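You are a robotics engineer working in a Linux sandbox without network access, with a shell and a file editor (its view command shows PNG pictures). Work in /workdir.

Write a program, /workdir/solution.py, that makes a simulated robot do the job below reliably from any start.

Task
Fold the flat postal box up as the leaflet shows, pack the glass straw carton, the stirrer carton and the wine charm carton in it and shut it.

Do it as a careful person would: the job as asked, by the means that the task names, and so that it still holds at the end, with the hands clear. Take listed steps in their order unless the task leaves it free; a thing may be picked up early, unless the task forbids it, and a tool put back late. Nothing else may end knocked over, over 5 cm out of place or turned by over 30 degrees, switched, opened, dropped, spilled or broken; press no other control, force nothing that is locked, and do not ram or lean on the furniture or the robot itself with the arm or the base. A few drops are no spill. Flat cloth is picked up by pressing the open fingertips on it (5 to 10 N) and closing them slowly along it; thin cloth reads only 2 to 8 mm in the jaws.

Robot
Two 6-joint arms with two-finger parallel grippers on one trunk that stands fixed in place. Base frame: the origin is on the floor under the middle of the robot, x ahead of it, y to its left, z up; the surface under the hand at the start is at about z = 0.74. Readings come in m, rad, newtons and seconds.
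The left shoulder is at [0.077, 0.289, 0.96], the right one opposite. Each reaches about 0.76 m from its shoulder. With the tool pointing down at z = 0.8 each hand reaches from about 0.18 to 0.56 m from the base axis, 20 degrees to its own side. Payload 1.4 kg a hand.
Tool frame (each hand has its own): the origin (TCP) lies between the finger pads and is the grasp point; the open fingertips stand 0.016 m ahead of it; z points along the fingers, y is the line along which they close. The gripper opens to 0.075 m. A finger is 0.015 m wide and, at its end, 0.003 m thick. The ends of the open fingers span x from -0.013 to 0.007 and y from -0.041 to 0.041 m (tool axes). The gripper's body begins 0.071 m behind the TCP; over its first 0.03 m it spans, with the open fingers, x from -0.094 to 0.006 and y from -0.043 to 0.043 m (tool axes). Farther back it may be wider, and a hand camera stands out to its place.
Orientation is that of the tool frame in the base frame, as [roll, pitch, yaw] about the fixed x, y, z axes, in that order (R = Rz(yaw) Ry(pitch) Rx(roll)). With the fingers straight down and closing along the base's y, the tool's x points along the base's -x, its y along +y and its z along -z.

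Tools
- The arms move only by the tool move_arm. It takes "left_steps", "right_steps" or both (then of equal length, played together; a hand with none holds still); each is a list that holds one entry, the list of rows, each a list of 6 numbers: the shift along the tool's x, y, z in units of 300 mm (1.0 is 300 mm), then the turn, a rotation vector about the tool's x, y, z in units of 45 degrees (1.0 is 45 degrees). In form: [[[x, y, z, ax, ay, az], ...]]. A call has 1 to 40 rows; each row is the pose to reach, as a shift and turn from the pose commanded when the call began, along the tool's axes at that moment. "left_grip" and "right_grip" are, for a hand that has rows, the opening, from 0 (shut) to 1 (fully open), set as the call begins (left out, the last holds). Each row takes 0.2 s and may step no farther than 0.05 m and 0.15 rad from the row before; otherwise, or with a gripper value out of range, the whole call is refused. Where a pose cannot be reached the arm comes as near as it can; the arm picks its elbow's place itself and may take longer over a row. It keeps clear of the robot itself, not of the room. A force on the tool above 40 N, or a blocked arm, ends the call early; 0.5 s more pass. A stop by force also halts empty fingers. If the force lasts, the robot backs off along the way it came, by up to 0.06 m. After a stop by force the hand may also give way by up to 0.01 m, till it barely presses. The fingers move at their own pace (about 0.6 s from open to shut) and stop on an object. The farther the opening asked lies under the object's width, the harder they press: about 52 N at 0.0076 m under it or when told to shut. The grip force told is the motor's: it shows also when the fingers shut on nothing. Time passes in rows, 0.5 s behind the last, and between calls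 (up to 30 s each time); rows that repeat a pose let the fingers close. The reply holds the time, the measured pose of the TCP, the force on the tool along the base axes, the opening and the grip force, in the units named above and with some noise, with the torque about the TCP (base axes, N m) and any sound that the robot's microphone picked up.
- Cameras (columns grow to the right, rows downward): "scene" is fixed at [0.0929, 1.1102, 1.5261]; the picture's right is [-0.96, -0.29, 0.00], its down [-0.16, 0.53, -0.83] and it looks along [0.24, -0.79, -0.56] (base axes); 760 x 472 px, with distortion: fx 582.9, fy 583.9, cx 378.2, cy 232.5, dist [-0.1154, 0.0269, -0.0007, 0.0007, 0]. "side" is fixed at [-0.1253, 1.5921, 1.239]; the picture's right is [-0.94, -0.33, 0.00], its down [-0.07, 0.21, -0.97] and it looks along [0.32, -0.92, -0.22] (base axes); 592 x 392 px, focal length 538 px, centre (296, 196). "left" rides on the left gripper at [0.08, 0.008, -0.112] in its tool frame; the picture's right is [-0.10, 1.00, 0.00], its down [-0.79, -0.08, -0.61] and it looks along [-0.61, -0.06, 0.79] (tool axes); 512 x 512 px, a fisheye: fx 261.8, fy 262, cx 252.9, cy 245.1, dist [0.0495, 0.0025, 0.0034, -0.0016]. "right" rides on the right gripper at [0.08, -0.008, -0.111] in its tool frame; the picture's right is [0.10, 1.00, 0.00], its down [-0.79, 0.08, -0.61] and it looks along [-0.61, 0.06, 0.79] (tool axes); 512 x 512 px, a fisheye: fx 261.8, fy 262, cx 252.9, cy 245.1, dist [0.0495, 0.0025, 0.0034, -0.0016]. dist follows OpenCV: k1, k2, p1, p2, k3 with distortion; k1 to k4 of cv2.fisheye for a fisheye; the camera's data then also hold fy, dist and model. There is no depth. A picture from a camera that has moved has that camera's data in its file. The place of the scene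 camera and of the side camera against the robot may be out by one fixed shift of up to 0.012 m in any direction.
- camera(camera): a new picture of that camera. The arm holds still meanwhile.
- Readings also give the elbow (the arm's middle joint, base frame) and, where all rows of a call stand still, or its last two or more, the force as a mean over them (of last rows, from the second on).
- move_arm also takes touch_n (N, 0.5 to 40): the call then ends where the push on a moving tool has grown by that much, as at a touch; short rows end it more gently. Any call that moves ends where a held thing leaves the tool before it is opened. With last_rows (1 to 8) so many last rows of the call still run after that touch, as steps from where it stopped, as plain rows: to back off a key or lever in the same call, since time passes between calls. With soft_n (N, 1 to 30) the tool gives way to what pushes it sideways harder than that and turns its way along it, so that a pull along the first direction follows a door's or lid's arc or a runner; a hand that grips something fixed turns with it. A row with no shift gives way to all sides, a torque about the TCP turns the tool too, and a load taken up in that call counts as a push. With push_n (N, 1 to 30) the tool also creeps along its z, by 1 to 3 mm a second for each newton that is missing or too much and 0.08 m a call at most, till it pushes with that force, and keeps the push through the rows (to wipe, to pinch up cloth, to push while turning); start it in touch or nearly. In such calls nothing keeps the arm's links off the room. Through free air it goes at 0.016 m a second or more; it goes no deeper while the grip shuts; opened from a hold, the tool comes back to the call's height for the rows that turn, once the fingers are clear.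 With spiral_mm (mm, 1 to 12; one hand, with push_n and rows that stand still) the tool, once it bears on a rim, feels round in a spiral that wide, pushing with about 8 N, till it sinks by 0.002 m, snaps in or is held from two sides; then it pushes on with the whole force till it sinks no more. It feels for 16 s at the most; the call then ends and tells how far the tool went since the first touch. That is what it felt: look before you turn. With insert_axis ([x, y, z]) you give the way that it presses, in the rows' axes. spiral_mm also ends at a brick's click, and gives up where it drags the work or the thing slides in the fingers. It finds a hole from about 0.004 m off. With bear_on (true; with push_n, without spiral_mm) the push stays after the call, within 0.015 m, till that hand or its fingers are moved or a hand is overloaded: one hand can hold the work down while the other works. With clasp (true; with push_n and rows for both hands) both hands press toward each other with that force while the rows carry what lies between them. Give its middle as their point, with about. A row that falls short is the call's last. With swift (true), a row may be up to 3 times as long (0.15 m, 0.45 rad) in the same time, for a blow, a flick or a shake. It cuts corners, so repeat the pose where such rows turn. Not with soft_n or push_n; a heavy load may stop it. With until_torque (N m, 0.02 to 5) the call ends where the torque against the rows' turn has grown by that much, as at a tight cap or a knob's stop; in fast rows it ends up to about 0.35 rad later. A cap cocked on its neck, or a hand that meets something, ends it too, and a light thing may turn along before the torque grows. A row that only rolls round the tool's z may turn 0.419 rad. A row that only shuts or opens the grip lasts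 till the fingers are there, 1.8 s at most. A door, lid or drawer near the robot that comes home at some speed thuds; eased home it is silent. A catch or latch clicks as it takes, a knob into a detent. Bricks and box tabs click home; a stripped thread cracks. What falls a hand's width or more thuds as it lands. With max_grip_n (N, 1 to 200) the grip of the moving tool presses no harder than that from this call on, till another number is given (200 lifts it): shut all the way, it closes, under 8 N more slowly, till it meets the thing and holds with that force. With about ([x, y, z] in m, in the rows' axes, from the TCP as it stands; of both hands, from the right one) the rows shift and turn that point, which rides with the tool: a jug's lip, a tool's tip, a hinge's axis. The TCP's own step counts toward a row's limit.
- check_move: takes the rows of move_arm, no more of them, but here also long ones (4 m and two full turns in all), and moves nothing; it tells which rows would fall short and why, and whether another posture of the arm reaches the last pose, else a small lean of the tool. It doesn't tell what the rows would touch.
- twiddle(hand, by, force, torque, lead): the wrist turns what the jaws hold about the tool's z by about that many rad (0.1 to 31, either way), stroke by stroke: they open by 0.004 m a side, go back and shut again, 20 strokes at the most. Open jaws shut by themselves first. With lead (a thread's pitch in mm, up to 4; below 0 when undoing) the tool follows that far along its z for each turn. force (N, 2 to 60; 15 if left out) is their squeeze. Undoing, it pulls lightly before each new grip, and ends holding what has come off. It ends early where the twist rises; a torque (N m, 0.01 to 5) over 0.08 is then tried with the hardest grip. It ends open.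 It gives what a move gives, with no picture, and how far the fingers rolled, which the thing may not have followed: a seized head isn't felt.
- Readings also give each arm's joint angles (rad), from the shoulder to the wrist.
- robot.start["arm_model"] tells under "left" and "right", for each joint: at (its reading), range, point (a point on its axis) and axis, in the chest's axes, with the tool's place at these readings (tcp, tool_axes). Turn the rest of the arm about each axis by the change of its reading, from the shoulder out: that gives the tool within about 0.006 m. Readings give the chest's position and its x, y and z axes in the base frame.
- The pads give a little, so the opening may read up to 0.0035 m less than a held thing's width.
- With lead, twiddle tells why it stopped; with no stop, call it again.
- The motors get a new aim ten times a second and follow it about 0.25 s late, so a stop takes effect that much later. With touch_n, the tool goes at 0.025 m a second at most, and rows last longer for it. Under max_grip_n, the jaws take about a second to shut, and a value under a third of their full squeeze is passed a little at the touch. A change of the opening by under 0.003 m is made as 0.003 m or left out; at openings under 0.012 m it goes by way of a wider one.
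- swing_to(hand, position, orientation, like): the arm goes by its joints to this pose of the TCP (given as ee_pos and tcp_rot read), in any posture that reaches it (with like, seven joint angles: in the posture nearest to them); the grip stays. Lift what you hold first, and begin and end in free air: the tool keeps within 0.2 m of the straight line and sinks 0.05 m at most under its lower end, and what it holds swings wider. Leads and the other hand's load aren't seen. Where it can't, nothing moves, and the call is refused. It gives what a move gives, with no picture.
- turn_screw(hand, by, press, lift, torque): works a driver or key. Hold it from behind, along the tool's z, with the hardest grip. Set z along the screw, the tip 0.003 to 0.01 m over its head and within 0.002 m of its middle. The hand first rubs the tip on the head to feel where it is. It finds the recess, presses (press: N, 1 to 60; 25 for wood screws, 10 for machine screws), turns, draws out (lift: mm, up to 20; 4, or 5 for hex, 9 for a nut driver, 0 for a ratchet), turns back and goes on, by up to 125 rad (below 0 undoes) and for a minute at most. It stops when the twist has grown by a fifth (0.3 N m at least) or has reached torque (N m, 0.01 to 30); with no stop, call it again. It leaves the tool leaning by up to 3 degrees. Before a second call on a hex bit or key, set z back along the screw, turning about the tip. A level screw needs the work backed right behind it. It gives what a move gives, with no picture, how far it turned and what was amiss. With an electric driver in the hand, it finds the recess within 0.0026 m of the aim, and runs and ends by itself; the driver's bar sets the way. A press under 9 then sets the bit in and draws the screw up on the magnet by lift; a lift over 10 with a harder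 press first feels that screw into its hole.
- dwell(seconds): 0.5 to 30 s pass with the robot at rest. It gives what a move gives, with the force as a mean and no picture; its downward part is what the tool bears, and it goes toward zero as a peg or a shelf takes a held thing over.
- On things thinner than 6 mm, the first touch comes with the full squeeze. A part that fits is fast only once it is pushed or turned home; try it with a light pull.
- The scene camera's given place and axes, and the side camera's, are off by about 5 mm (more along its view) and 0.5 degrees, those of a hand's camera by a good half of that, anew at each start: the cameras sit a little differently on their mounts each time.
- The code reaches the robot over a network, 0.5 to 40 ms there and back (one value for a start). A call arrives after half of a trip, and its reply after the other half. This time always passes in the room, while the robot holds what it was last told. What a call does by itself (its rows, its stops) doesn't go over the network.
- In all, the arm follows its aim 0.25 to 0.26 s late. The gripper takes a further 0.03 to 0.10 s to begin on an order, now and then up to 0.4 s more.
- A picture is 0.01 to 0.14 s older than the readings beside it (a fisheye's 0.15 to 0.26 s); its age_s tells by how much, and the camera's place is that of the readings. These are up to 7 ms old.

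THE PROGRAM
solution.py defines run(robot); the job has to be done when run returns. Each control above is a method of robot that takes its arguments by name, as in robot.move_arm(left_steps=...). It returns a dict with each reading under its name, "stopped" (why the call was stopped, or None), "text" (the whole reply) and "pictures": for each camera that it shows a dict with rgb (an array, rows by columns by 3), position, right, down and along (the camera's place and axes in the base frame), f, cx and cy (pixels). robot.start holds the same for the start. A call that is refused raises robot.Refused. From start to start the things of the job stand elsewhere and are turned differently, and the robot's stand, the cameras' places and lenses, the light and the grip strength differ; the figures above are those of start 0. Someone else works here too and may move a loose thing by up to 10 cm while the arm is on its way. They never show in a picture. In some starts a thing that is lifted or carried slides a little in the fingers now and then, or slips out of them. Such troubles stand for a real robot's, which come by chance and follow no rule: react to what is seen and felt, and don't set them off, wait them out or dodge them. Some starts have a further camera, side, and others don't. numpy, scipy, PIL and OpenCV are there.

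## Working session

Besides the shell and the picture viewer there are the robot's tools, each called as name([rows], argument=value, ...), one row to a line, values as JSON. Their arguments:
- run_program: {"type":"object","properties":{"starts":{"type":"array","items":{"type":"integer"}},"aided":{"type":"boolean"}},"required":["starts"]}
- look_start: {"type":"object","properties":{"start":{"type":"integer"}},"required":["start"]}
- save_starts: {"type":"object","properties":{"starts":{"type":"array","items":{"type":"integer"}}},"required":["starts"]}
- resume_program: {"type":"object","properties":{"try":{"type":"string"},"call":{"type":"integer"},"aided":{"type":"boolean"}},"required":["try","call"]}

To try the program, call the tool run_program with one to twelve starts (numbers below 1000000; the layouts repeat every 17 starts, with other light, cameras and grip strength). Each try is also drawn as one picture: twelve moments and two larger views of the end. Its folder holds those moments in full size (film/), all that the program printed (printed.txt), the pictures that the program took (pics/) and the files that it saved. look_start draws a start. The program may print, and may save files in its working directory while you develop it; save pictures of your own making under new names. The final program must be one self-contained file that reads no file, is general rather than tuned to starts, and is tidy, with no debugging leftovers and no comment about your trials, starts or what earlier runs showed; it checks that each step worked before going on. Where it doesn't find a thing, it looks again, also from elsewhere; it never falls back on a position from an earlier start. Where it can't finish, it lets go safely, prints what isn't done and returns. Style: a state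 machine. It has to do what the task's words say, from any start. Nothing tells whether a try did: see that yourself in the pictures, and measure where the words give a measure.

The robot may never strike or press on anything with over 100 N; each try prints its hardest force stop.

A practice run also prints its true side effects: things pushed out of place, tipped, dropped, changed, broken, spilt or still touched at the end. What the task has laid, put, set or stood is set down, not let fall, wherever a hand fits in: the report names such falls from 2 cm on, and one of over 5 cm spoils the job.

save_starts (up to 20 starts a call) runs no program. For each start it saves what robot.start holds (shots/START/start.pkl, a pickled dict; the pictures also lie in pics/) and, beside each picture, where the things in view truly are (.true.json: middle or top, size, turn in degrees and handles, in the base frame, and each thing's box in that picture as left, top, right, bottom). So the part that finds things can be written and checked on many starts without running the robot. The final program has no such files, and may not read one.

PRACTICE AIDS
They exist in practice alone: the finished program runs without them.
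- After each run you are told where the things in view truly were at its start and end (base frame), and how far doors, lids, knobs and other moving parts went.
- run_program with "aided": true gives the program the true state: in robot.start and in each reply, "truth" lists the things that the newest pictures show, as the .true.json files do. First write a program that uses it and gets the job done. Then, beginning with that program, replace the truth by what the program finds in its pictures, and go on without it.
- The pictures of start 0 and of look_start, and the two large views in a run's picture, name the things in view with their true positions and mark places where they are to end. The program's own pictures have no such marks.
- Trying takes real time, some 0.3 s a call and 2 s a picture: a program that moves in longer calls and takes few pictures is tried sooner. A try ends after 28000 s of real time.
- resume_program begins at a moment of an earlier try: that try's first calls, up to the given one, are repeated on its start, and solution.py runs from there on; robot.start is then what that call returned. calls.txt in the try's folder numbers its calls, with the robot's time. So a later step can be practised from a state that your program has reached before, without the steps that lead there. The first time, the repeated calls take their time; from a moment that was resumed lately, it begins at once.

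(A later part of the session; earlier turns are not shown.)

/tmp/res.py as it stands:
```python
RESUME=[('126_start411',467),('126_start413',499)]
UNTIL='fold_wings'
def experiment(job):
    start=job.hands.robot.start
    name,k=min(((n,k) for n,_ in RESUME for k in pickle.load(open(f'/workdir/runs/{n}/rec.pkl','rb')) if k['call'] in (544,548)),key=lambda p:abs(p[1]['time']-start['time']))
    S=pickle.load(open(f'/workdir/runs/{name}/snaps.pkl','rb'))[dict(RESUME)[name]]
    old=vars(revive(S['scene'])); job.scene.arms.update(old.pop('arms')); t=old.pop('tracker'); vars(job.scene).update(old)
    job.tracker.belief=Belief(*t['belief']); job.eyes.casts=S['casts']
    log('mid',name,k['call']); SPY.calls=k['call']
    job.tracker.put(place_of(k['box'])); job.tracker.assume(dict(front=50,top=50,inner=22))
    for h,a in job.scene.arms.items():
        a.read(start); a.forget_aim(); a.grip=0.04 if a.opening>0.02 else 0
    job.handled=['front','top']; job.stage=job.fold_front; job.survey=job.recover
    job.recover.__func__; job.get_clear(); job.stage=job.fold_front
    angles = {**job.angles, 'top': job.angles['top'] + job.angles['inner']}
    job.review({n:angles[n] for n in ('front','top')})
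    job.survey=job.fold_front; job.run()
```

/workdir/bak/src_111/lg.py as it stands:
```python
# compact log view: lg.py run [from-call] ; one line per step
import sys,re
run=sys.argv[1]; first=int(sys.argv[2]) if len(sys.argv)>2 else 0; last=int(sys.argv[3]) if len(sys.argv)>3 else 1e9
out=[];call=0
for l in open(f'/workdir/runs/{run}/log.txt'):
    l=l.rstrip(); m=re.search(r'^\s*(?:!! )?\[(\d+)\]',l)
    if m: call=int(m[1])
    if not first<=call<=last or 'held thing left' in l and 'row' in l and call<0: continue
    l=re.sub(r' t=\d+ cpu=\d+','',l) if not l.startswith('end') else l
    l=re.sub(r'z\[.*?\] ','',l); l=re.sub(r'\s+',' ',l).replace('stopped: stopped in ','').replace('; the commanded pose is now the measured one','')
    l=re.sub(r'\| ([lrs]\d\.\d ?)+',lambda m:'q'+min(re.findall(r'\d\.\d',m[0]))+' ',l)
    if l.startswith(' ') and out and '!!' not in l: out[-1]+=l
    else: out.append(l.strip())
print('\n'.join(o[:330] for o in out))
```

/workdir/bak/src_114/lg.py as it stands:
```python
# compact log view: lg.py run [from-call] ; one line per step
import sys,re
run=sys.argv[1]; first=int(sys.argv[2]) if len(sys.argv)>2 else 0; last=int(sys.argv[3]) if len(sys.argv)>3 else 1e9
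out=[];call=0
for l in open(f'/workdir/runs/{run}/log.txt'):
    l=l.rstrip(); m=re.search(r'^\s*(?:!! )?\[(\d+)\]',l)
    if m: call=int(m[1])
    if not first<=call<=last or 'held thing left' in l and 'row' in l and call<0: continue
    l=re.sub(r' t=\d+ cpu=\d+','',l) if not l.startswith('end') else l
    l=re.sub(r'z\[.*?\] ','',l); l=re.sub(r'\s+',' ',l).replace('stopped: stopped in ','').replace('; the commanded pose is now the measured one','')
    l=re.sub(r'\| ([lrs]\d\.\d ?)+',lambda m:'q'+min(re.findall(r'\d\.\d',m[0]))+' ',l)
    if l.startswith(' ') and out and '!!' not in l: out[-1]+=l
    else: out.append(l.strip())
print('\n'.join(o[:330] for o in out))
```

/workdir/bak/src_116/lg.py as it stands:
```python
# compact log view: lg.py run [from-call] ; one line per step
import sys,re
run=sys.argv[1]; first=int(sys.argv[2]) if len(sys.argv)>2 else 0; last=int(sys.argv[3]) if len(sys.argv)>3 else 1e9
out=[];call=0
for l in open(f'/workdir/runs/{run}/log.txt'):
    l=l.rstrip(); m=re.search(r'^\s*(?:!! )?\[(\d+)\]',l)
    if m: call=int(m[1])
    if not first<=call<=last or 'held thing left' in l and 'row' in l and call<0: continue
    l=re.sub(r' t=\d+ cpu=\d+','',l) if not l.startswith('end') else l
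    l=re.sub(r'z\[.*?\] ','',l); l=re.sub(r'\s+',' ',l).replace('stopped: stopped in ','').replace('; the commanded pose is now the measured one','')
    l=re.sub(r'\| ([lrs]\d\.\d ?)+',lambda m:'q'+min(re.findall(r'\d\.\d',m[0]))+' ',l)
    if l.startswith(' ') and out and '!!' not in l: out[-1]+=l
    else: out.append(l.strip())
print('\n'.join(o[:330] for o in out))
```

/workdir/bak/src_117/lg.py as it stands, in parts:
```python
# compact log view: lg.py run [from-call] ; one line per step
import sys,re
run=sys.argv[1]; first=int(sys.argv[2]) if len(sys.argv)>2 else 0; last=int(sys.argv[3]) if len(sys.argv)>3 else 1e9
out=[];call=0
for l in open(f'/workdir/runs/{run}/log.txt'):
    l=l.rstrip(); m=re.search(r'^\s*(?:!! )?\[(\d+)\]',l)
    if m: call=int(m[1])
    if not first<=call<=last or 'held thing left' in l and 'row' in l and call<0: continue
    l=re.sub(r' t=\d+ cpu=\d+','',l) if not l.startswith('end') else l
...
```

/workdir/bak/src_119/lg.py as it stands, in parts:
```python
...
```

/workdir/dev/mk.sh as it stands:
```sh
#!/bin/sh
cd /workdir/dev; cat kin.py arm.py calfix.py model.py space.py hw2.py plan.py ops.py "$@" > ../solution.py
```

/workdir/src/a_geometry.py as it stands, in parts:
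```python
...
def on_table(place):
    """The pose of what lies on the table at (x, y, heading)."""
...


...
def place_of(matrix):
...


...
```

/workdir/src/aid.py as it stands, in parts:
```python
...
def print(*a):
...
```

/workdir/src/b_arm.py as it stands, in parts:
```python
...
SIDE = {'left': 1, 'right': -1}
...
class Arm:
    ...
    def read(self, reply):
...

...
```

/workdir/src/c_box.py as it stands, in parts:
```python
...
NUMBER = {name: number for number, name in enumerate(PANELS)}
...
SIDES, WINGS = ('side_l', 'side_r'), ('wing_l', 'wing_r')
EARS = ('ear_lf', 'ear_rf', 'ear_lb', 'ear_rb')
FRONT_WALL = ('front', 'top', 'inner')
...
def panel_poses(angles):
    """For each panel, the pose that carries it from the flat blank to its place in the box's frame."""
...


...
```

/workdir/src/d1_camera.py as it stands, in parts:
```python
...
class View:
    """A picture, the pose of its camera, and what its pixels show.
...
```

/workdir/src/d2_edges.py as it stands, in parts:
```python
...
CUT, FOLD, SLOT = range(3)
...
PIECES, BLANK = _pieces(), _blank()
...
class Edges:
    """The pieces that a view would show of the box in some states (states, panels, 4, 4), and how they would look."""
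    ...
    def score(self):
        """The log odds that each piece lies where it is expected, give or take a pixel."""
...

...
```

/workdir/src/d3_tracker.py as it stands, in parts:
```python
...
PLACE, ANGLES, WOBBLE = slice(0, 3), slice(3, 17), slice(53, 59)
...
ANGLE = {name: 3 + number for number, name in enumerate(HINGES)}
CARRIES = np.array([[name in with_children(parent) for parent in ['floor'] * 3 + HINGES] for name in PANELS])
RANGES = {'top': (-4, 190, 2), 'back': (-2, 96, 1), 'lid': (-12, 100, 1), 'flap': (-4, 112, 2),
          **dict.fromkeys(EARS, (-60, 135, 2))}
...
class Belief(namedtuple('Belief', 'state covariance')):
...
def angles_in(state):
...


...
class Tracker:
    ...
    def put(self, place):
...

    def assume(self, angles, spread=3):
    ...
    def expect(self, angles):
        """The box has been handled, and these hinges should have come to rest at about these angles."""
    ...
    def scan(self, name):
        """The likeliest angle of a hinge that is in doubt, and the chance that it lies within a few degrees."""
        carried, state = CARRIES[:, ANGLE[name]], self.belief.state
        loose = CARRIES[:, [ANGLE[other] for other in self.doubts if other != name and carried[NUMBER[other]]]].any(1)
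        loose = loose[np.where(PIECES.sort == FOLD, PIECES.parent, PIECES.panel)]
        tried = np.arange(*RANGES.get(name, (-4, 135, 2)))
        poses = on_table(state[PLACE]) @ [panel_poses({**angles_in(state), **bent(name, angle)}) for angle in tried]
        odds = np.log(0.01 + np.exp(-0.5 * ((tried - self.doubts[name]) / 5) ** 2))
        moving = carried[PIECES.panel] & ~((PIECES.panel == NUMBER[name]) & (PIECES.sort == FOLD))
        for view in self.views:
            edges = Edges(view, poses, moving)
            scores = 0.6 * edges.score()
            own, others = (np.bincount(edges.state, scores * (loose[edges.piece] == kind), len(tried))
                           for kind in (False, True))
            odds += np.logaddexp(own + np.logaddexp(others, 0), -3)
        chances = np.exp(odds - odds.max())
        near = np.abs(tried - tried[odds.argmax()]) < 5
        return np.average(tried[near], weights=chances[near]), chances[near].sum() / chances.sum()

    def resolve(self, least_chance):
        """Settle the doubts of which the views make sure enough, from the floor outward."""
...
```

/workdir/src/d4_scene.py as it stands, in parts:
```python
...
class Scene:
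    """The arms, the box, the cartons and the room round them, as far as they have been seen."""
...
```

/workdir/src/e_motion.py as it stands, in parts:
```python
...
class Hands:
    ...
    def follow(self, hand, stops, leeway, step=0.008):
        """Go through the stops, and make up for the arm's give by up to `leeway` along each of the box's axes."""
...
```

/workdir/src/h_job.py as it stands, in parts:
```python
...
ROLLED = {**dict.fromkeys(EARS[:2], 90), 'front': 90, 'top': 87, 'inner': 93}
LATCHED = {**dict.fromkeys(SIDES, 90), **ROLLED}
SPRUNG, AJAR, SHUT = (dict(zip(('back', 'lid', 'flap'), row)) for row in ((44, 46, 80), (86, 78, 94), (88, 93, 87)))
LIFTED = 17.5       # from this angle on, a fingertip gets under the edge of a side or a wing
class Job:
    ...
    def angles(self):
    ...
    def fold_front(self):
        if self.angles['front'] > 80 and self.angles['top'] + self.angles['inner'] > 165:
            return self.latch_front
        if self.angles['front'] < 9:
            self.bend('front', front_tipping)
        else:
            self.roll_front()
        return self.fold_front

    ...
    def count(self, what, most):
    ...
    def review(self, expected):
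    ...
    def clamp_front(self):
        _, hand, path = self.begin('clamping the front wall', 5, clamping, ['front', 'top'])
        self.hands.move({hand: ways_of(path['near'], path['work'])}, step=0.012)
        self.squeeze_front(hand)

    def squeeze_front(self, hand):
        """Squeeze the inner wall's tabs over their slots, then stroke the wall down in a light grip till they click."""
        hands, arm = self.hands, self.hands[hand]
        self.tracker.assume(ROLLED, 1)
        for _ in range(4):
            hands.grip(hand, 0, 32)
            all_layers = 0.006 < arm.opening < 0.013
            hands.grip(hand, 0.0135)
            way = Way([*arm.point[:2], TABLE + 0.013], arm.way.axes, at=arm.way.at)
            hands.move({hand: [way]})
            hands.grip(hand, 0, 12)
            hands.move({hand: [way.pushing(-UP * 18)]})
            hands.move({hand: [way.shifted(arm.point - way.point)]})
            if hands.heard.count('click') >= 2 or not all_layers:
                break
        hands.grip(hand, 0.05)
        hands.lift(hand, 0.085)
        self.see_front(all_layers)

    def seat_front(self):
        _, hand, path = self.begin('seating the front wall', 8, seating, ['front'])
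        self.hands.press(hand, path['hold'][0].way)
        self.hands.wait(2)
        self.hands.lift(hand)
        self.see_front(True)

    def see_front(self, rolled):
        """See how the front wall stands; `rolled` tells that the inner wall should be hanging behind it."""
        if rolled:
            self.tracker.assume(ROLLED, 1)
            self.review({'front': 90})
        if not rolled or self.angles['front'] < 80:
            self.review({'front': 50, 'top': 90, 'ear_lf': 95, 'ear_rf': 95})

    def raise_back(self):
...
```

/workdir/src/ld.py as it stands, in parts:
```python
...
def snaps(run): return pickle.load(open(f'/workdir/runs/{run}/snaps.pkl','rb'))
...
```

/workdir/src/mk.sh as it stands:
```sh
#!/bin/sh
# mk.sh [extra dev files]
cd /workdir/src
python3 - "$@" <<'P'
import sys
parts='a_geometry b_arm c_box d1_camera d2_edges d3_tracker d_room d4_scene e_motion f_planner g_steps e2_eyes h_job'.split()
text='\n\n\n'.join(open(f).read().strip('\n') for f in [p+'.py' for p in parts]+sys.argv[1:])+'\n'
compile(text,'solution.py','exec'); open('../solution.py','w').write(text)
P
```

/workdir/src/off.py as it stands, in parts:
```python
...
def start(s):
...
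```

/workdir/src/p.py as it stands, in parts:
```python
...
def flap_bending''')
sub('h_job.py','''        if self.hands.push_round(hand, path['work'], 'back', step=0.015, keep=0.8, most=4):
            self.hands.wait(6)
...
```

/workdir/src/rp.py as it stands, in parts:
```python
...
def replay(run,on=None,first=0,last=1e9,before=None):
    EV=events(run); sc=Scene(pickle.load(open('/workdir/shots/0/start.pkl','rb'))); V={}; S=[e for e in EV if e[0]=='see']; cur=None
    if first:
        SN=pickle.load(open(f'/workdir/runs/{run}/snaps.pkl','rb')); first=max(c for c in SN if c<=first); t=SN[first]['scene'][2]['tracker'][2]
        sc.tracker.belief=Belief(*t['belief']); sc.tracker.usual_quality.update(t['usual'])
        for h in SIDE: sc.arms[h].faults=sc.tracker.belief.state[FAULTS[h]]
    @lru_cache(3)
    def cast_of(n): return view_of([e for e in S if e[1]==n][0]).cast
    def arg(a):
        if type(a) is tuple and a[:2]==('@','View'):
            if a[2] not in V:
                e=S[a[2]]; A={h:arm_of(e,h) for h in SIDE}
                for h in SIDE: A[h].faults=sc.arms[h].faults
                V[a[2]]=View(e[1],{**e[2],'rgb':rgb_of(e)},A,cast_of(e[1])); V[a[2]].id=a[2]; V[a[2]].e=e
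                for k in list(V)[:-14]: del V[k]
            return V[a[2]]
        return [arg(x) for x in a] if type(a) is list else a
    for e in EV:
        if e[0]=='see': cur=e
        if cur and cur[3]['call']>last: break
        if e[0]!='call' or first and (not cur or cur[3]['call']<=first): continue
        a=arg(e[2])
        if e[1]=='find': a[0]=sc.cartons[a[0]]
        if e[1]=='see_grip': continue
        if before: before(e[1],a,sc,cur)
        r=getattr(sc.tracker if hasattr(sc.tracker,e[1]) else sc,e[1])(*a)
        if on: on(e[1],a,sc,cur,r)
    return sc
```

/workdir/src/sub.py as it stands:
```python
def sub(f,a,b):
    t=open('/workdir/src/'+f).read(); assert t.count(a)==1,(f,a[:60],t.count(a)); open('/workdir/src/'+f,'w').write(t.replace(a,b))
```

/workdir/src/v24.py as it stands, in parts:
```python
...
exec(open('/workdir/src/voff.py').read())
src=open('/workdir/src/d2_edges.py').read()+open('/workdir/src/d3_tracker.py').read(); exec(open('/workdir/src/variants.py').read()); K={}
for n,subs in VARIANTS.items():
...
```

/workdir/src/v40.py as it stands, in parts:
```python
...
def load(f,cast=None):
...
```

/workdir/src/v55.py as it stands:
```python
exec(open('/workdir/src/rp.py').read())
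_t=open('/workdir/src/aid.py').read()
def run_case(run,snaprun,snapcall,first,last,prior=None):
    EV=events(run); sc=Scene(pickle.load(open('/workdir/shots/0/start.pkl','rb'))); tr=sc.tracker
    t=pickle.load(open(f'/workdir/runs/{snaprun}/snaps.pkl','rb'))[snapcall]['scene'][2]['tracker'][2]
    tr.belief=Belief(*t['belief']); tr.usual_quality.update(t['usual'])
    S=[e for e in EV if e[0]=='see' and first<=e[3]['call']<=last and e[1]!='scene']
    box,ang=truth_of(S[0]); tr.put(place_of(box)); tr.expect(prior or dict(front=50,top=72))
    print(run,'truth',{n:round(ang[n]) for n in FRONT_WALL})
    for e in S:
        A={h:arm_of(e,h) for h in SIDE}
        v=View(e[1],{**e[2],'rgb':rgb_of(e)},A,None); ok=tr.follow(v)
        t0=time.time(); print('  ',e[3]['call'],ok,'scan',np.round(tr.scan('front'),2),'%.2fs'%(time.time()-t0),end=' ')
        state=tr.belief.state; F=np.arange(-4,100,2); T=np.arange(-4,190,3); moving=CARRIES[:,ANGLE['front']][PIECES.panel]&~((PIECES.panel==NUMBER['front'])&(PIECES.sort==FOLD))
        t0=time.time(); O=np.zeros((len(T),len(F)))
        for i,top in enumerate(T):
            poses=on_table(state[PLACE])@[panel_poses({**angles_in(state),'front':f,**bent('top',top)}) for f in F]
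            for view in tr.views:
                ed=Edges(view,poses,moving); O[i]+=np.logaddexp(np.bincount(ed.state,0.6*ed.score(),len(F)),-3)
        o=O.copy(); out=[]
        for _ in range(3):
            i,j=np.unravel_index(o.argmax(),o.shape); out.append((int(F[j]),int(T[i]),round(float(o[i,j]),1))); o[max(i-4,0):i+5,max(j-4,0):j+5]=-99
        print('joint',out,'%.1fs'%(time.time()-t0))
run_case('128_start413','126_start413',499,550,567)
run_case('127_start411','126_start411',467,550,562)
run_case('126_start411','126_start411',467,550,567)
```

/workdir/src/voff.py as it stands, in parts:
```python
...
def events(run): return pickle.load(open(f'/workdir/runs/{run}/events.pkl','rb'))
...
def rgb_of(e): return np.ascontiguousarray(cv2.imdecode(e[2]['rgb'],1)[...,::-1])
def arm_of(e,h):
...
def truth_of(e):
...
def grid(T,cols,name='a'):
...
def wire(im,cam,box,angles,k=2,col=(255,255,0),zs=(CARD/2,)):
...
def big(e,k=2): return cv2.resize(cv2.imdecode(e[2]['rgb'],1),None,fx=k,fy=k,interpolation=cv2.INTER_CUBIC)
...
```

```bash
cd /workdir/src; cat > v56.py <<'E'
exec(open('/workdir/src/rp.py').read())
def run_case(run,snaprun,snapcall,first,last,place,casts=True):
    EV=events(run); sc=Scene(pickle.load(open('/workdir/shots/0/start.pkl','rb'))); tr=sc.tracker
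    K=pickle.load(open(f'/workdir/runs/{snaprun}/snaps.pkl','rb'))[snapcall]; t=K['scene'][2]['tracker'][2]
    tr.belief=Belief(*t['belief']); tr.usual_quality.update(t['usual'])
    S=[e for e in EV if e[0]=='see' and first<=e[3]['call']<=last and e[1]!='scene']
    box,ang=truth_of(S[0]); tr.put(place); tr.assume(dict(front=50,top=50,inner=22)); tr.expect(dict(front=50,top=72))
    print(run,'truth',{n:round(a) for n,a in ang.items()},place_of(box),'\n belief',{n:round(a) for n,a in angles_in(tr.belief.state).items()})
    T=[]
    for n,e in enumerate(S):
        A={h:arm_of(e,h) for h in SIDE}
        v=View(e[1],{**e[2],'rgb':rgb_of(e)},A,K['casts'].get(e[1])); ok=tr.follow(v)
        print('  ',e[3]['call'],ok,len(tr.views),tr.belief.state[PLACE],{n:round(a) for n,a in angles_in(tr.belief.state).items() if n in SIDES+EARS},'scan',np.round(tr.scan('front'),2))
        state=tr.belief.state; tried=np.arange(40,100,4); carried=CARRIES[:,ANGLE['front']]
        loose=CARRIES[:,[ANGLE['top']]].any(1); loose=loose[np.where(PIECES.sort==FOLD,PIECES.parent,PIECES.panel)]
        poses=on_table(state[PLACE])@[panel_poses({**angles_in(state),'front':a}) for a in tried]
        moving=carried[PIECES.panel]&~((PIECES.panel==NUMBER['front'])&(PIECES.sort==FOLD)); ed=Edges(v,poses,moving); s=0.6*ed.score()
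        for kind in (False,True): print('      ',np.round(np.bincount(ed.state,s*(loose[ed.piece]==kind),len(tried))))
        T.append(wire(big(e,1.25),v,on_table(state[PLACE]),{**angles_in(state),'front':52,'top':58,'inner':25},1.25))
    grid(T,2)
run_case('128_start413','126_start413',499,550,567,np.array([0.414,0.174,80.682]))
E
python3 v56.py
```

```text
128_start413 truth {'side_l': 91, 'side_r': 90, 'ear_lf': 90, 'ear_rf': 90, 'ear_lb': 95, 'ear_rb': 96, 'front': 52, 'top': 58, 'inner': 25, 'back': 0, 'lid': 0, 'wing_l': 0, 'wing_r': 0, 'flap': 0} [ 0.401  0.192 79.025] 
 belief {'side_l': 89, 'side_r': 91, 'ear_lf': 93, 'ear_rf': 94, 'ear_lb': 96, 'ear_rb': 96, 'front': 50, 'top': 50, 'inner': 22, 'back': 0, 'lid': 0, 'wing_l': 0, 'wing_r': 0, 'flap': 0}
   557 False 0 [ 0.414  0.174 80.682] {'side_l': 89, 'side_r': 91, 'ear_lf': 93, 'ear_rf': 94, 'ear_lb': 96, 'ear_rb': 96} scan [50.    0.62]
       [ -8. -12.  -2.  -1.  -1.  -1.  -8.  -8.  -2.   2.  -2.  -7.  -6.  -6.  -8.]
       [-18. -14. -16. -16. -16. -18. -20. -18.  -6.  -8. -15. -14. -14. -13. -16.]
   560 False 0 [ 0.414  0.174 80.682] {'side_l': 89, 'side_r': 91, 'ear_lf': 93, 'ear_rf': 94, 'ear_lb': 96, 'ear_rb': 96} scan [50.    0.62]
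       [ -4.  -3.  -2. -10.  -9.  -9. -10.  -6.   2. -14. -12. -11. -11.  -9. -14.]
       [-20. -17. -23. -24. -24. -25. -22. -22. -20. -23. -21. -17. -16. -15. -14.]
   563 True 1 [ 0.407  0.191 79.024] {'side_l': 89, 'side_r': 92, 'ear_lf': 94, 'ear_rf': 93, 'ear_lb': 95, 'ear_rb': 97} scan [54.6   0.98]
       [ -4.  -1.  -0.   0.  -0.  -1.  -2.  -3.   3.  -8. -13.   0.   0.   0.   1.]
       [ -6.  -7.   9.  12.  14.  11.   0.  -5.  -7. -23.  -5.  -0.  -6.  -5.   4.]
   566 True 2 [ 0.406  0.191 79.053] {'side_l': 88, 'side_r': 92, 'ear_lf': 94, 'ear_rf': 93, 'ear_lb': 95, 'ear_rb': 97} scan [57.99  1.  ]
       [-2. -2. -1. -1. -1. -4. -0. -2. -1. -1.  0. -5. -4.  1.  6.]
       [-21. -21.   4.   8.  13.  -2.  17. -18.  -8. -12. -15. -14. -13.  -8.  -8.]
```

```bash
cd /workdir/src; grep -n "front 92" ../runs/128_start413/log.txt; sed -i 's/ok=tr.follow(v)/m=tr.match(v,tr.belief.loosened(PLACE,ROUGHLY)); print("q",quality(m),m.belief.state[PLACE],dict(tr.usual_quality)); tr.usual_quality[e[1]]=0.3; ok=tr.follow(v)/' v56.py; python3 v56.py
```

```text
6:    -> ^90 ^98 | front 92/52 top 49/58 | l0.4 l0.3 l0.6 l0.7 err 5 -2 0.1
128_start413 truth {'side_l': 91, 'side_r': 90, 'ear_lf': 90, 'ear_rf': 90, 'ear_lb': 95, 'ear_rb': 96, 'front': 52, 'top': 58, 'inner': 25, 'back': 0, 'lid': 0, 'wing_l': 0, 'wing_r': 0, 'flap': 0} [ 0.401  0.192 79.025] 
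 belief {'side_l': 89, 'side_r': 91, 'ear_lf': 93, 'ear_rf': 94, 'ear_lb': 96, 'ear_rb': 96, 'front': 50, 'top': 50, 'inner': 22, 'back': 0, 'lid': 0, 'wing_l': 0, 'wing_r': 0, 'flap': 0}
q 0.37246372601637034 [ 0.405  0.191 79.027] {'scene': np.float64(0.820883473231099), 'left': np.float64(0.8140742143463712), 'right': np.float64(0.9172627943078256)}
   557 True 1 [ 0.407  0.189 79.075] {'side_l': 89, 'side_r': 90, 'ear_lf': 92, 'ear_rf': 90, 'ear_lb': 96, 'ear_rb': 96} scan [92.  1.]
       [-12.  -2.  -3.  -2.  -2.   0.  -8.  -9.  -7.  -7.  -7.  -4. -12.  13.   8.]
       [-10. -12. -14. -13. -13. -10. -16. -17. -12. -13.  -9. -10.  -8.   9.  -8.]
q 0.3474133093550441 [ 0.407  0.191 79.088] {'scene': np.float64(0.820883473231099), 'left': np.float64(0.3146733758561096), 'right': np.float64(0.9172627943078256)}
   560 True 2 [ 0.407  0.189 79.078] {'side_l': 88, 'side_r': 90, 'ear_lf': 92, 'ear_rf': 90, 'ear_lb': 95, 'ear_rb': 96} scan [92.  1.]
       [ -3.  -3.  -9.  -3.  -9. -14. -12. -12. -11. -12. -11. -11. -16. -14. -13.]
       [-23. -24. -21. -16. -23. -20. -23. -29. -21. -19.  -9. -15.  -9.  -6.  -7.]
q 0.5081043069184784 [ 0.407  0.19  79.08 ] {'scene': np.float64(0.820883473231099), 'left': np.float64(0.3084804501666128), 'right': np.float64(0.9172627943078256)}
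   563 True 3 [ 0.407  0.189 79.091] {'side_l': 88, 'side_r': 90, 'ear_lf': 92, 'ear_rf': 90, 'ear_lb': 95, 'ear_rb': 95} scan [92.    0.95]
       [ -2.  -0.   0.   0.   0.  -1.  -2.  -2.   5.  -6. -14.   0.   0.  -1.  -0.]
       [ -8.  -9.  10.  12.  15.  14.   8.   1.  -6. -21. -24.   2.  -3.  -5.  -0.]
q 0.6025438513601004 [ 0.406  0.19  79.323] {'scene': np.float64(0.820883473231099), 'left': np.float64(0.33228326305613526), 'right': np.float64(0.9172627943078256)}
   566 True 4 [ 0.407  0.189 79.188] {'side_l': 88, 'side_r': 91, 'ear_lf': 92, 'ear_rf': 90, 'ear_lb': 95, 'ear_rb': 95} scan [58.  1.]
       [-6. -6. -4. -2. -1. -3.  2. -2. -1. -1.  0. -6. -5. -2.  3.]
       [-22. -22.  -5.  -1.  10.  -5.  21. -13.  -6. -10. -14. -15. -12. -10. -10.]
```

View /workdir/v/a.png

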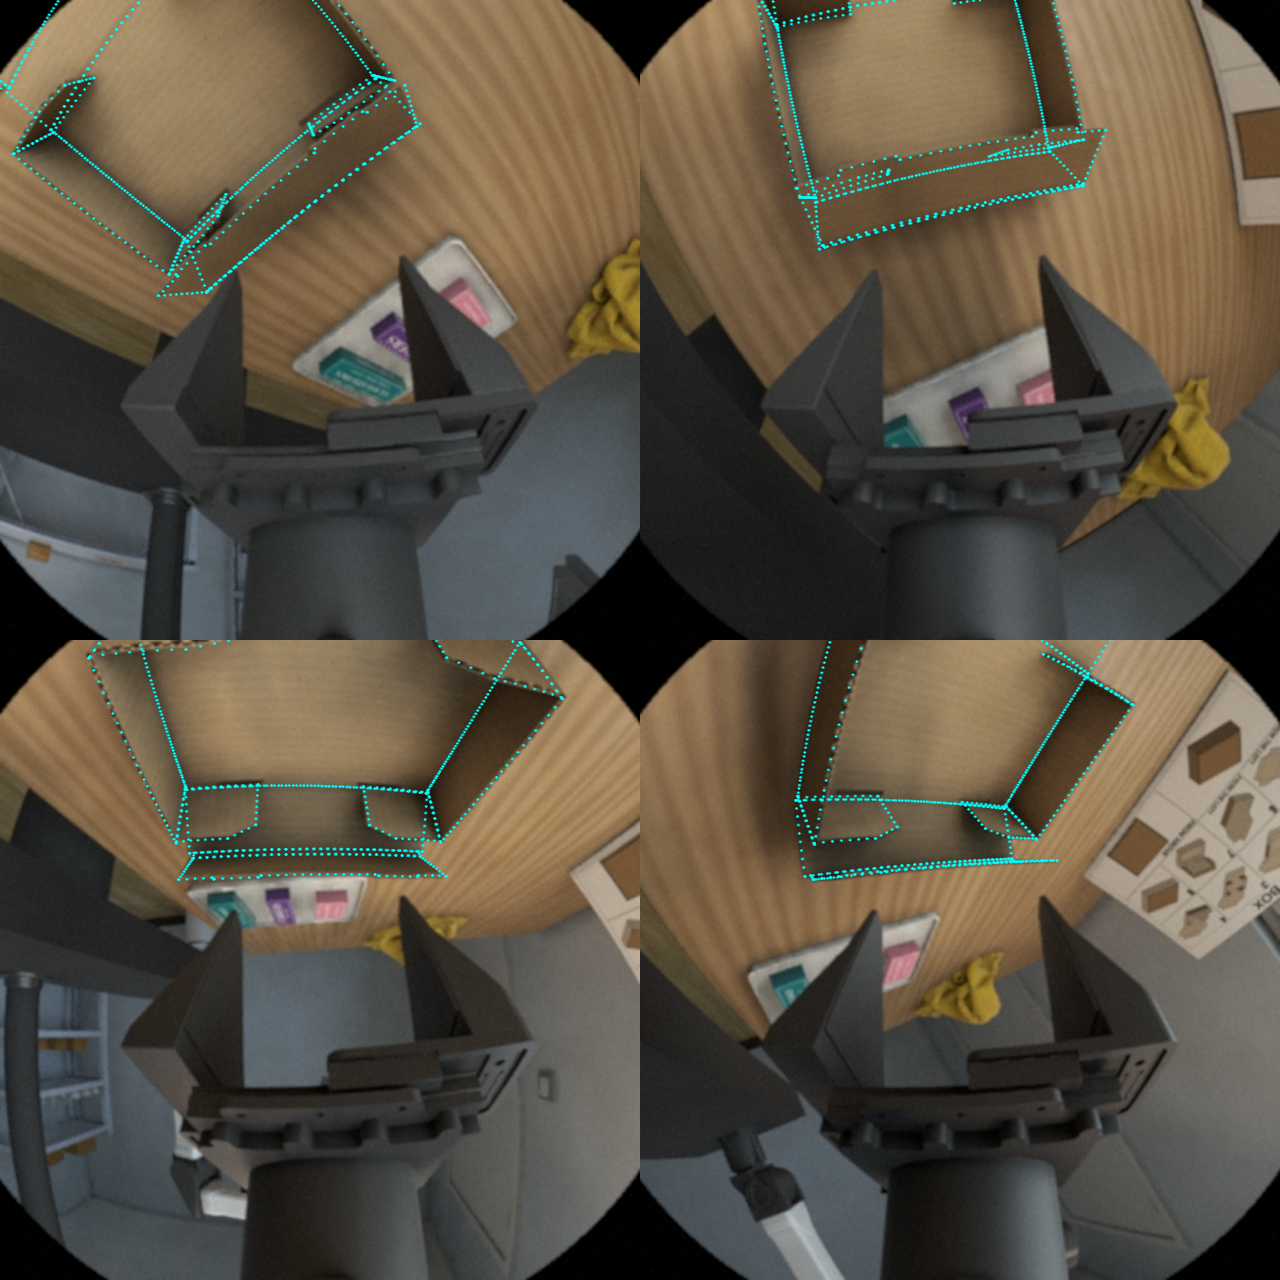

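```bash
cd /workdir/src; cat > /tmp/e1.py <<'E'
from sub import sub
sub('d3_tracker.py',"""RANGES = {'top': (-4, 190, 2),""","""RANGES = {'top': (-4, 132, 2),""")
sub('d3_tracker.py',"""        tried = np.arange(*RANGES.get(name, (-4, 135, 2)))
""","""        unrolled = name == 'front' and 'top' in self.doubts     # only a wall that is rolled stays upright
        tried = np.arange(*RANGES.get(name, (-4, 70 if unrolled else 135, 2)))
""")
sub('h_job.py',"""LATCHED = {**dict.fromkeys(SIDES, 90), **ROLLED}
""","""UNROLLED = {**dict.fromkeys(EARS[:2], 92), 'front': 52, 'top': 84}
LATCHED = {**dict.fromkeys(SIDES, 90), **ROLLED}
""")
sub('h_job.py',"""        if self.angles['front'] > 80 and self.angles['top'] + self.angles['inner'] > 165:
            return self.latch_front
        if self.angles['front'] < 9:
""","""        rolled = self.angles['top'] + self.angles['inner'] > 165
        if rolled and self.angles['front'] > 80:
            return self.latch_front
        if rolled:
            self.review(UNROLLED)
        elif self.angles['front'] < 9:
""")
sub('h_job.py',"""5, clamping, ['front', 'top'])""","""5, clamping, ['front'])""")
sub('h_job.py',"""        hands, arm = self.hands, self.hands[hand]
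        self.tracker.assume(ROLLED, 1)
""","""        hands, arm, self.handled = self.hands, self.hands[hand], ['front']
        self.tracker.assume(ROLLED, 1)
""")
sub('h_job.py',"""        self.see_front(all_layers)
""","""        self.review({'front': 90} if all_layers or hands.heard.count('click') >= 2 else UNROLLED)
""")
sub('h_job.py',"""        self.see_front(True)

    def see_front(self, rolled):
        \"\"\"See how the front wall stands; `rolled` tells that the inner wall should be hanging behind it.\"\"\"
        if rolled:
            self.tracker.assume(ROLLED, 1)
            self.review({'front': 90})
        if not rolled or self.angles['front'] < 80:
            self.review({'front': 50, 'top': 90, 'ear_lf': 95, 'ear_rf': 95})
""","""        self.tracker.assume(ROLLED, 1)
        self.review({'front': 90})
""")
E
PYTHONPATH=. python3 /tmp/e1.py; grep -n "see_front" *_*.py aid.py
cat > v57.py <<'E'
exec(open('/workdir/src/rp.py').read())
def run_case(run,snaprun,snapcall,first,last,place=None,prior=dict(front=50,top=72)):
    EV=events(run); sc=Scene(pickle.load(open('/workdir/shots/0/start.pkl','rb'))); tr=sc.tracker
    K=pickle.load(open(f'/workdir/runs/{snaprun}/snaps.pkl','rb'))[snapcall]; t=K['scene'][2]['tracker'][2]
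    tr.belief=Belief(*t['belief'])
    S=[e for e in EV if e[0]=='see' and first<=e[3]['call']<=last and e[1]!='scene']
    box,ang=truth_of(S[0]); tr.put(place_of(box) if place is None else place); tr.expect(prior)
    print(run,'truth',{n:round(ang[n]) for n in FRONT_WALL+EARS[:2]})
    for n,e in enumerate(S):
        v=View(e[1],{**e[2],'rgb':rgb_of(e)},{h:arm_of(e,h) for h in SIDE},K['casts'].get(e[1])); tr.usual_quality[e[1]]=0.3; ok=tr.follow(v)
        if n: tr.resolve(0.9 if n<3 else 0)
        print('  ',e[3]['call'],ok,{n:round(a) for n,a in angles_in(tr.belief.state).items() if n in FRONT_WALL+EARS[:2]},list(tr.doubts))
for prior in (dict(front=50,top=72),dict(front=52,top=84,ear_lf=92,ear_rf=92)):
    run_case('128_start413','126_start413',499,550,575,np.array([0.414,0.174,80.682]),prior)
    run_case('127_start411','126_start411',467,550,570,None,prior)
    run_case('126_start411','126_start411',467,550,570,None,prior)
E
python3 v57.py
```

```text
128_start413 truth {'front': 52, 'top': 58, 'inner': 25, 'ear_lf': 90, 'ear_rf': 90}
   557 False {'ear_lf': 93, 'ear_rf': 94, 'front': 50, 'top': 50, 'inner': 22} ['front', 'top']
   560 True {'ear_lf': 93, 'ear_rf': 94, 'front': 50, 'top': 50, 'inner': 22} ['front', 'top']
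   563 True {'ear_lf': 93, 'ear_rf': 94, 'front': 55, 'top': 50, 'inner': 22} ['top']
   566 True {'ear_lf': 93, 'ear_rf': 94, 'front': 53, 'top': 58, 'inner': 25} []
   570 True {'ear_lf': 92, 'ear_rf': 93, 'front': 53, 'top': 58, 'inner': 25} []
   574 True {'ear_lf': 92, 'ear_rf': 93, 'front': 52, 'top': 57, 'inner': 25} []
127_start411 truth {'front': 52, 'top': 57, 'inner': 20, 'ear_lf': 89, 'ear_rf': 89}
   557 True {'ear_lf': 93, 'ear_rf': 92, 'front': 50, 'top': 50, 'inner': 22} ['front', 'top']
   561 True {'ear_lf': 92, 'ear_rf': 91, 'front': 54, 'top': 52, 'inner': 22} []
   566 True {'ear_lf': 92, 'ear_rf': 92, 'front': 53, 'top': 52, 'inner': 23} []
126_start411 truth {'front': 52, 'top': 56, 'inner': 20, 'ear_lf': 89, 'ear_rf': 89}
   557 True {'ear_lf': 93, 'ear_rf': 93, 'front': 50, 'top': 50, 'inner': 22} ['front', 'top']
   560 True {'ear_lf': 92, 'ear_rf': 92, 'front': 54, 'top': 53, 'inner': 23} []
   563 True {'ear_lf': 92, 'ear_rf': 92, 'front': 53, 'top': 54, 'inner': 23} []
   566 True {'ear_lf': 92, 'ear_rf': 92, 'front': 53, 'top': 53, 'inner': 22} []
128_start413 truth {'front': 52, 'top': 58, 'inner': 25, 'ear_lf': 90, 'ear_rf': 90}
   557 True {'ear_lf': 92, 'ear_rf': 92, 'front': 52, 'top': 59, 'inner': 25} ['front', 'top', 'ear_lf', 'ear_rf']
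   560 True {'ear_lf': 92, 'ear_rf': 88, 'front': 52, 'top': 59, 'inner': 25} ['front', 'top', 'ear_lf']
   563 True {'ear_lf': 96, 'ear_rf': 87, 'front': 50, 'top': 64, 'inner': 28} []
   566 True {'ear_lf': 96, 'ear_rf': 88, 'front': 49, 'top': 63, 'inner': 27} []
   570 True {'ear_lf': 96, 'ear_rf': 88, 'front': 49, 'top': 63, 'inner': 27} []
   574 True {'ear_lf': 96, 'ear_rf': 88, 'front': 49, 'top': 63, 'inner': 27} []
127_start411 truth {'front': 52, 'top': 57, 'inner': 20, 'ear_lf': 89, 'ear_rf': 89}
   557 True {'ear_lf': 92, 'ear_rf': 92, 'front': 52, 'top': 59, 'inner': 25} ['front', 'top', 'ear_lf', 'ear_rf']
   561 True {'ear_lf': 92, 'ear_rf': 90, 'front': 52, 'top': 55, 'inner': 23} ['ear_lf']
   566 True {'ear_lf': 92, 'ear_rf': 89, 'front': 52, 'top': 54, 'inner': 23} ['ear_lf']
126_start411 truth {'front': 52, 'top': 56, 'inner': 20, 'ear_lf': 89, 'ear_rf': 89}
   557 True {'ear_lf': 92, 'ear_rf': 92, 'front': 52, 'top': 59, 'inner': 25} ['front', 'top', 'ear_lf', 'ear_rf']
   560 True {'ear_lf': 91, 'ear_rf': 89, 'front': 53, 'top': 53, 'inner': 23} []
   563 True {'ear_lf': 91, 'ear_rf': 89, 'front': 53, 'top': 54, 'inner': 23} []
   566 True {'ear_lf': 91, 'ear_rf': 88, 'front': 52, 'top': 54, 'inner': 23} []
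```

```bash
cd /workdir/src; ./mk.sh truth.py aid.py /tmp/res.py
```

```text
(no output)
```

resume_program(try="126_start413", call=544, aided=true)

```text
start 413: the program ran to its end; ended at 1195 s after 127 calls; force stops 1, the hardest at 40 N; side effects: none; picture: runs/129_start413/film.png
truly, at the start (base frame, m): flat postal box middle [0.387, 0.286, 0.741], turned 26.0 degrees; glass straw carton middle [0.244, -0.133, 0.753], turned 90.0 degrees; flat postal box inside top [0.386, 0.287, 0.743], turned 26.0 degrees; stirrer carton middle [0.319, -0.137, 0.753], turned 87.0 degrees; wine charm carton middle [0.392, -0.142, 0.754], turned 84.0 degrees; flat postal box left side middle [0.272, 0.229, 0.741], turned to 0.0 degrees (shut 90.0, open 0.0); white order tray middle [0.319, -0.137, 0.746], turned 87.0 degrees; flat postal box left front ear middle [0.317, 0.137, 0.741], turned to -0.0 degrees (shut 90.0, open 0.0); flat postal box front wall middle [0.433, 0.193, 0.741], turned to -0.0 degrees (shut 90.0, open 0.0); flat postal box left back ear middle [0.227, 0.322, 0.741], turned to 0.0 degrees (shut 90.0, open 0.0); flat postal box wall top middle [0.446, 0.166, 0.741], turned to -0.0 degrees (shut 90.0, open 0.0); flat postal box back wall middle [0.342, 0.379, 0.741], turned to -0.0 degrees (shut 90.0, open 0.0); flat postal box inner wall middle [0.459, 0.14, 0.741], turned to 0.0 degrees (shut 90.0, open 0.0); flat postal box right side middle [0.502, 0.342, 0.741], turned to 0.0 degrees (shut 90.0, open 0.0); flat postal box left lid wing middle [0.192, 0.418, 0.741], turned to 0.0 degrees (shut 90.0, open 0.0); flat postal box right front ear middle [0.547, 0.25, 0.741], turned to -0.0 degrees (shut 90.0,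 open 0.0)
truly, at the end (base frame, m): flat postal box middle [0.407, 0.211, 0.742], turned -14.0 degrees; glass straw carton middle [0.244, -0.133, 0.753], turned 90.0 degrees; flat postal box inside top [0.408, 0.212, 0.743], turned -14.0 degrees; stirrer carton middle [0.319, -0.137, 0.753], turned 87.0 degrees; wine charm carton middle [0.392, -0.142, 0.754], turned 84.0 degrees; flat postal box wall top middle [0.39, 0.139, 0.795], turned to 86.8 degrees (shut 90.0, open 0.0); flat postal box inner wall middle [0.391, 0.143, 0.769], turned to 92.4 degrees (shut 90.0, open 0.0); flat postal box front wall middle [0.389, 0.136, 0.768], turned to 89.5 degrees (shut 90.0, open 0.0); flat postal box right side middle [0.505, 0.187, 0.768], turned to 90.9 degrees (shut 90.0, open 0.0); flat postal box right back ear middle [0.494, 0.262, 0.768], turned to 95.2 degrees (shut 90.0, open 0.0); flat postal box left side middle [0.309, 0.235, 0.768], turned to 91.2 degrees (shut 90.0, open 0.0); flat postal box left back ear middle [0.354, 0.296, 0.767], turned to 94.5 degrees (shut 90.0, open 0.0); flat postal box back wall middle [0.432, 0.311, 0.742], turned to -0.1 degrees (shut 90.0, open 0.0); flat postal box lid middle [0.455, 0.406, 0.741], turned to 0.1 degrees (shut 90.0, open 0.0); flat postal box right lid wing middle [0.569, 0.382, 0.742], turned to 0.1 degrees (shut 90.0, open 0.0); flat postal box left lid wing middle [0.342, 0.437, 0.742], turned to 0.5 degrees (shut 90.0, open 0.0)
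truly, parts that move: flat postal box left side turns from 90 (shut) to 0 (open) degrees: 0 at the start, 0 to 91.4 on the way, 91.2 at the end; flat postal box left front ear turns from 90 (shut) to 0 (open) degrees: -0 at the start, -0 to 106.7 on the way, 89.6 at the end; flat postal box front wall turns from 90 (shut) to 0 (open) degrees: -0 at the start, -0 to 91.1 on the way, 89.5 at the end; flat postal box left back ear turns from 90 (shut) to 0 (open) degrees: 0 at the start, 0 to 95.3 on the way, 94.5 at the end; flat postal box wall top turns from 90 (shut) to 0 (open) degrees: -0 at the start, -0 to 98 on the way, 86.8 at the end; flat postal box back wall turns from 90 (shut) to 0 (open) degrees: -0 at the start, -0.4 to 0.2 on the way, -0.1 at the end; flat postal box inner wall turns from 90 (shut) to 0 (open) degrees: 0 at the start, 0 to 99.3 on the way, 92.4 at the end; flat postal box right side turns from 90 (shut) to 0 (open) degrees: 0 at the start, 0 to 92 on the way, 90.9 at the end
```

```bash
cd /workdir/src; python3 lg.py $(ls ../runs | sort -n | tail -1)
```

```text
[0] left hand out of reach: row 1 (row 1: the arm would meet the other arm; short by 0.023 m and 0.087 rad)
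resume ('126_start413', 499)
mid 126_start413 544 [545] left hand out of reach: row 1 (row 1: the arm would meet the other arm; short by 0.011 m and 0.017 rad) [546] left hand out of reach: row 1 (row 1: the arm would meet the other arm; short by 0.024 m and 0.017 rad) -> ^90 ^98 | front 48/52 top 67/58 q0.3 err 6 -1 -0.2
[563] rolling the front wall [571] view 4 right does not fit [574] search True l0.5 s1.0 r0.4 l0.3 err 4 -1 0.1 [591] row 1 (right hand): the force on the tool passed its limit at 40 N (the readings are from after the
!! [591] In state fold_front: stopped in row 1 (right hand): the force on the tool passed its limit at 40 N (the readings are from after the stop).
[596] rolling the front wall [606] view 8 right does not fit [609] search True l0.6 s1.0 l0.4 r0.3 err 3 -1 0.0 [637] row 1 (right hand): the held thing left the tool [641] heard: click, click plan 1.3 r at [ 0.41 0.19 78.97] plan 1.3 r at [ 0.41 0.19 79.2 ] -> ^91 | front 90/90 q0.6 err 4 1 0.4
[654] seating the front wall [668] view 15 left does not fit [671] search True l1.0 l0.6 s1.1 r0.5 err -4 -1 0.0 plan 2.0 l at [ 0.41 0.21 76.75] -> ^90 | front 91/90 | err -4 -1 0.0
enough
end [671] t=1194 cpu=47 side_l=91 ear_lf=90 front=90 ear_lb=94 top=87 inner=92 side_r=91 ear_rf=90 ear_rb=95
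```

```bash
cd /workdir/src; python3 tr.py 129_start413 575 596 front,top,inner right | cut -c1-150; python3 tr.py 129_start413 610 642 front,top,inner right | cut -c1-150
```

```text
575 mo 52 58 25 box(0.0,4.1,-0.1) | r [-93.3 25. 84.4] e[ 0.6 0.9 -1.3] F[0. 0. 0.] o65.7 
576 mo 53 60 25 box(0.0,4.1,-0.1) | r [-83.6 25. 73. ] e[-1.7 0.3 -0.4] F[0. 0. 0.] o65.7 
577 mo 54 68 27 box(0.0,4.1,-0.1) | r [-82. 25. 67.5] e[2.1 0.6 1. ] F[ 0.9 -0. -1.3] o65.7 
578 mo 60 74 28 box(0.0,4.1,-0.1) | r [-68.4 25. 67.6] e[-1.9 1. -3.8] F[ 1.2 -0. -3. ] o65.7 
579 mo 69 80 30 box(0.0,4.1,-0.1) | r [-55.2 25. 65.7] e[-5.4 0.7 -7.4] F[ 0.6 -0. -3.1] o66.0 
580 mo 80 81 31 box(0.0,4.1,-0.1) | r [-42.3 25. 60.3] e[-7. 0.8 -6.9] F[-0. -0. -3.2] o65.7 
581 mo 82 78 33 box(0.0,4.1,-0.1) | r [-32.7 25. 51.4] e[nan nan nan] F[-0.8 0. -3.1] o65.7 
582 mo 82 76 36 box(0.0,4.1,-0.1) | r [-31.1 25. 47.5] e[nan nan nan] F[ 1. 0. -6.2] o50.7 
583 mo 82 69 47 box(0.0,4.1,-0.1) | r [-33.1 25.6 35.7] e[-2.1 -0.5 9.6] F[ 3.4 -0. -5.4] o47.7 
584 mo 82 69 47 box(0.0,4.1,-0.1) | r [-33.1 25.6 29.5] e[-2.2 -0.6 15.6] F[ 3.4 -0. -5.4] o47.7 
585 mo 83 69 47 box(0.0,4.1,-0.1) | r [-33.1 25.6 23.5] e[-2. -0.8 21.2] F[ 3.4 -0. -5.4] o47.7 
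586 mo 83 69 47 box(0.0,4.1,-0.1) | r [-33.1 25.7 17.7] e[-1.8 -1. 26.5] F[ 3.4 -0. -5.4] o47.7 
587 mo 83 69 48 box(0.0,4.1,-0.1) | r [-33.1 25.9 12.3] e[nan nan nan] F[ 3.4 -0. -5.4] o47.4 
588 mo 86 53 70 box(0.0,4.1,-0.1) | r [-35.6 26. -0.5] e[-0.8 -1.1 38.5] F[ 4.3 0. -4.5] o44.4 
589 mo 86 53 70 box(0.1,3.9,-0.0) 
590 mo 86 54 70 box(0.3,4.0,-0.2) | r [-35.6 26.2 -0.5] e[-0.3 -1. 37.4] F[ 4.3 0. -4.5] o44.1 
591 mo 87 84 55 box(-3.8,3.0,-0.6) | r [-35.6 26.2 -0.5] e[nan nan nan] F[ 4.3 0. -4.5] o42.9 
592 mo 87 84 55 box(-3.8,3.0,-0.6) | r [-59.8 24.4 17.4] e[ 0.1 0. -0.1] F[0. 0. 0.] o42.9 
593 mo 87 84 55 box(-3.6,3.0,-0.8) 
594 mo 87 84 55 box(-3.4,3.1,-0.7) | r [-59.7 24.4 19.3] e[ 0.3 0.9 -2.5] F[0. 0. 0.] o42.9 
595 mo 57 58 36 box(11.3,2.6,-1.5) | r [-59.7 24.4 19.3] e[ 0.7 -1.3 -1.8] F[0. 0. 0.] o64.8 
596 mo 52 58 36 box(14.4,5.9,-2.5) | r [-62.1 36.6 105.3] e[ 3.6 3.9 -6.4] F[0. 0. 0.] o64.8 
610 mo 52 58 36 box(0.5,3.6,-0.0) | r [-91.7 25. 84. ] e[-1.8 0.1 -0.7] F[0. 0. 0.] o64.8 
611 mo 52 58 36 box(0.5,3.6,-0.0) | r [-82.4 25. 72.3] e[-1.5 1.5 -1.4] F[0. 0. 0.] o64.8 
612 mo 53 62 36 box(0.5,3.6,-0.0) | r [-81.3 25. 66.6] e[0.6 1.3 0.8] F[ 0.8 -0. -1.3] o64.8 
613 mo 57 71 41 box(0.5,3.6,-0.0) | r [-68. 25. 66.8] e[-4.4 1.9 -6.6] F[ 1.1 0. -3. ] o64.8 
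614 mo 66 73 42 box(0.5,3.6,-0.0) | r [-54.9 25. 64.8] e[-7.4 2.3 -7.7] F[ 0.6 -0. -3.2] o64.8 
615 mo 79 70 42 box(0.5,3.6,-0.0) | r [-42.2 25. 59.4] e[-6. 2.1 -5. ] F[-0.1 0. -3.2] o64.8 
616 mo 80 69 43 box(0.5,3.6,-0.0) | r [-32.8 25. 50.5] e[nan nan nan] F[-0.9 0. -3.1] o64.8 
617 mo 80 68 45 box(0.5,3.6,-0.0) | r [-31.1 25. 47.5] e[nan nan nan] F[ 1. -0. -6.2] o51.0 
618 mo 84 52 62 box(0.5,3.6,-0.0) | r [-33.1 25.3 34.4] e[-0.8 0.2 12.5] F[ 3.4 -0. -5.4] o48.3 
619 mo 85 52 61 box(0.5,3.5,-0.2) | r [-33.1 25.1 27.1] e[-0.5 0.7 19.5] F[ 3.4 -0. -5.4] o48.6 
620 mo 85 52 60 box(0.5,3.5,-0.2) | r [-33.1 24.8 20. ] e[ 0.2 1.6 26.4] F[ 3.4 -0. -5.4] o48.6 
621 mo 86 52 60 box(0.5,3.5,-0.2) | r [-33.1 24.3 13.1] e[-0.1 0.9 32.7] F[ 3.4 -0. -5.4] o48.6 
622 mo 86 52 60 box(0.5,3.5,-0.2) | r [-33.1 24.2 11.5] e[nan nan nan] F[ 3.4 -0. -5.4] o48.9 
623 mo 90 33 81 box(0.8,3.3,-0.1) | r [-35.6 24.9 -0.5] e[ 2.6 1.1 42.9] F[ 4.3 -0. -4.5] o45.3 
624 mo 90 35 79 box(0.8,3.3,-0.1) | r [-35.6 24.6 -0.5] e[ 2.2 -0.8 42.9] F[ 4.3 -0. -4.5] o45.6 
625 mo 90 37 77 box(0.8,3.3,-0.1) | r [-35.6 25. -0.5] e[ 2.5 -0.1 43. ] F[ 4.3 -0. -4.5] o45.6 
626 mo 90 38 76 box(0.8,3.3,-0.1) 
627 mo 90 39 75 box(0.8,3.3,-0.1) | r [-35.6 25.1 -0.5] e[nan nan nan] F[ 4.3 -0. -4.5] o45.3 
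628 mo 91 31 85 box(0.8,3.3,-0.1) | r [-38.1 25.1 -11.5] e[ 0.4 -0.5 48.4] F[ 3.9 0. -4. ] o43.2 
629 mo 91 32 85 box(0.8,3.3,-0.1) | r [-38.1 25.4 -11.5] e[ 3. -1.5 51.7] F[ 3.9 0. -4. ] o43.2 
630 mo 91 33 85 box(0.8,3.3,-0.1) | r [-38.1 26.2 -11.5] e[ 2.9 -2.4 51.5] F[ 3.9 0. -4. ] o42.9 
631 mo 91 35 83 box(0.8,3.3,-0.1) | r [-38.1 27. -11.5] e[ 3.2 -2.3 51.1] F[ 3.9 0. -4. ] o42.6 
632 mo 91 36 82 box(0.8,3.3,-0.1) 
633 mo 91 39 80 box(0.8,3.3,-0.1) | r [-78.1 25. 7. ] e[ 4.2 0.1 33.7] F[ 0. 0. -3.] o42.0 
634 mo 90 42 77 box(1.0,3.4,-0.3) | r [-78.1 25. 7. ] e[ 3.7 0.3 33. ] F[ 0. 0. -3.] o41.7 
635 mo 90 46 75 box(1.5,3.1,-0.2) | r [-78.1 25. 7. ] e[nan nan nan] F[ 0. 0. -3.] o41.4 
636 mo 88 84 70 box(4.4,2.1,-0.3) | r [-78.1 25. 7. ] e[nan nan nan] F[ 0. 0. -3.] o30.3 
637 mo 89 81 85 box(9.3,2.2,0.5) | r [-78.1 25. 7. ] e[10.3 -2. 8.9] F[ 0. 0. -3.] o19.8 
638 mo 89 83 83 box(8.8,3.2,0.5) | r [-78.1 25. 7. ] e[nan nan nan] F[ 0. 0. -3.] o20.1 
639 mo 89 74 97 box(10.2,2.5,0.5) | r [-78.1 25. 7. ] e[11.5 -3.5 8.6] F[ 0. 0. -3.] o15.0 
640 mo 89 73 99 box(5.2,2.5,0.5) | r [-83.1 25. 7. ] e[10.8 -3.5 8. ] F[ 0. 0. -3.] o14.1 
641 mo 90 80 99 box(6.1,1.4,-0.4) click, click
642 mo 90 80 99 box(5.9,1.2,-0.5) | r [-73.9 21.8 13. ] e[-0.7 -1.2 1. ] F[0. 0. 0.] o13.8 
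```

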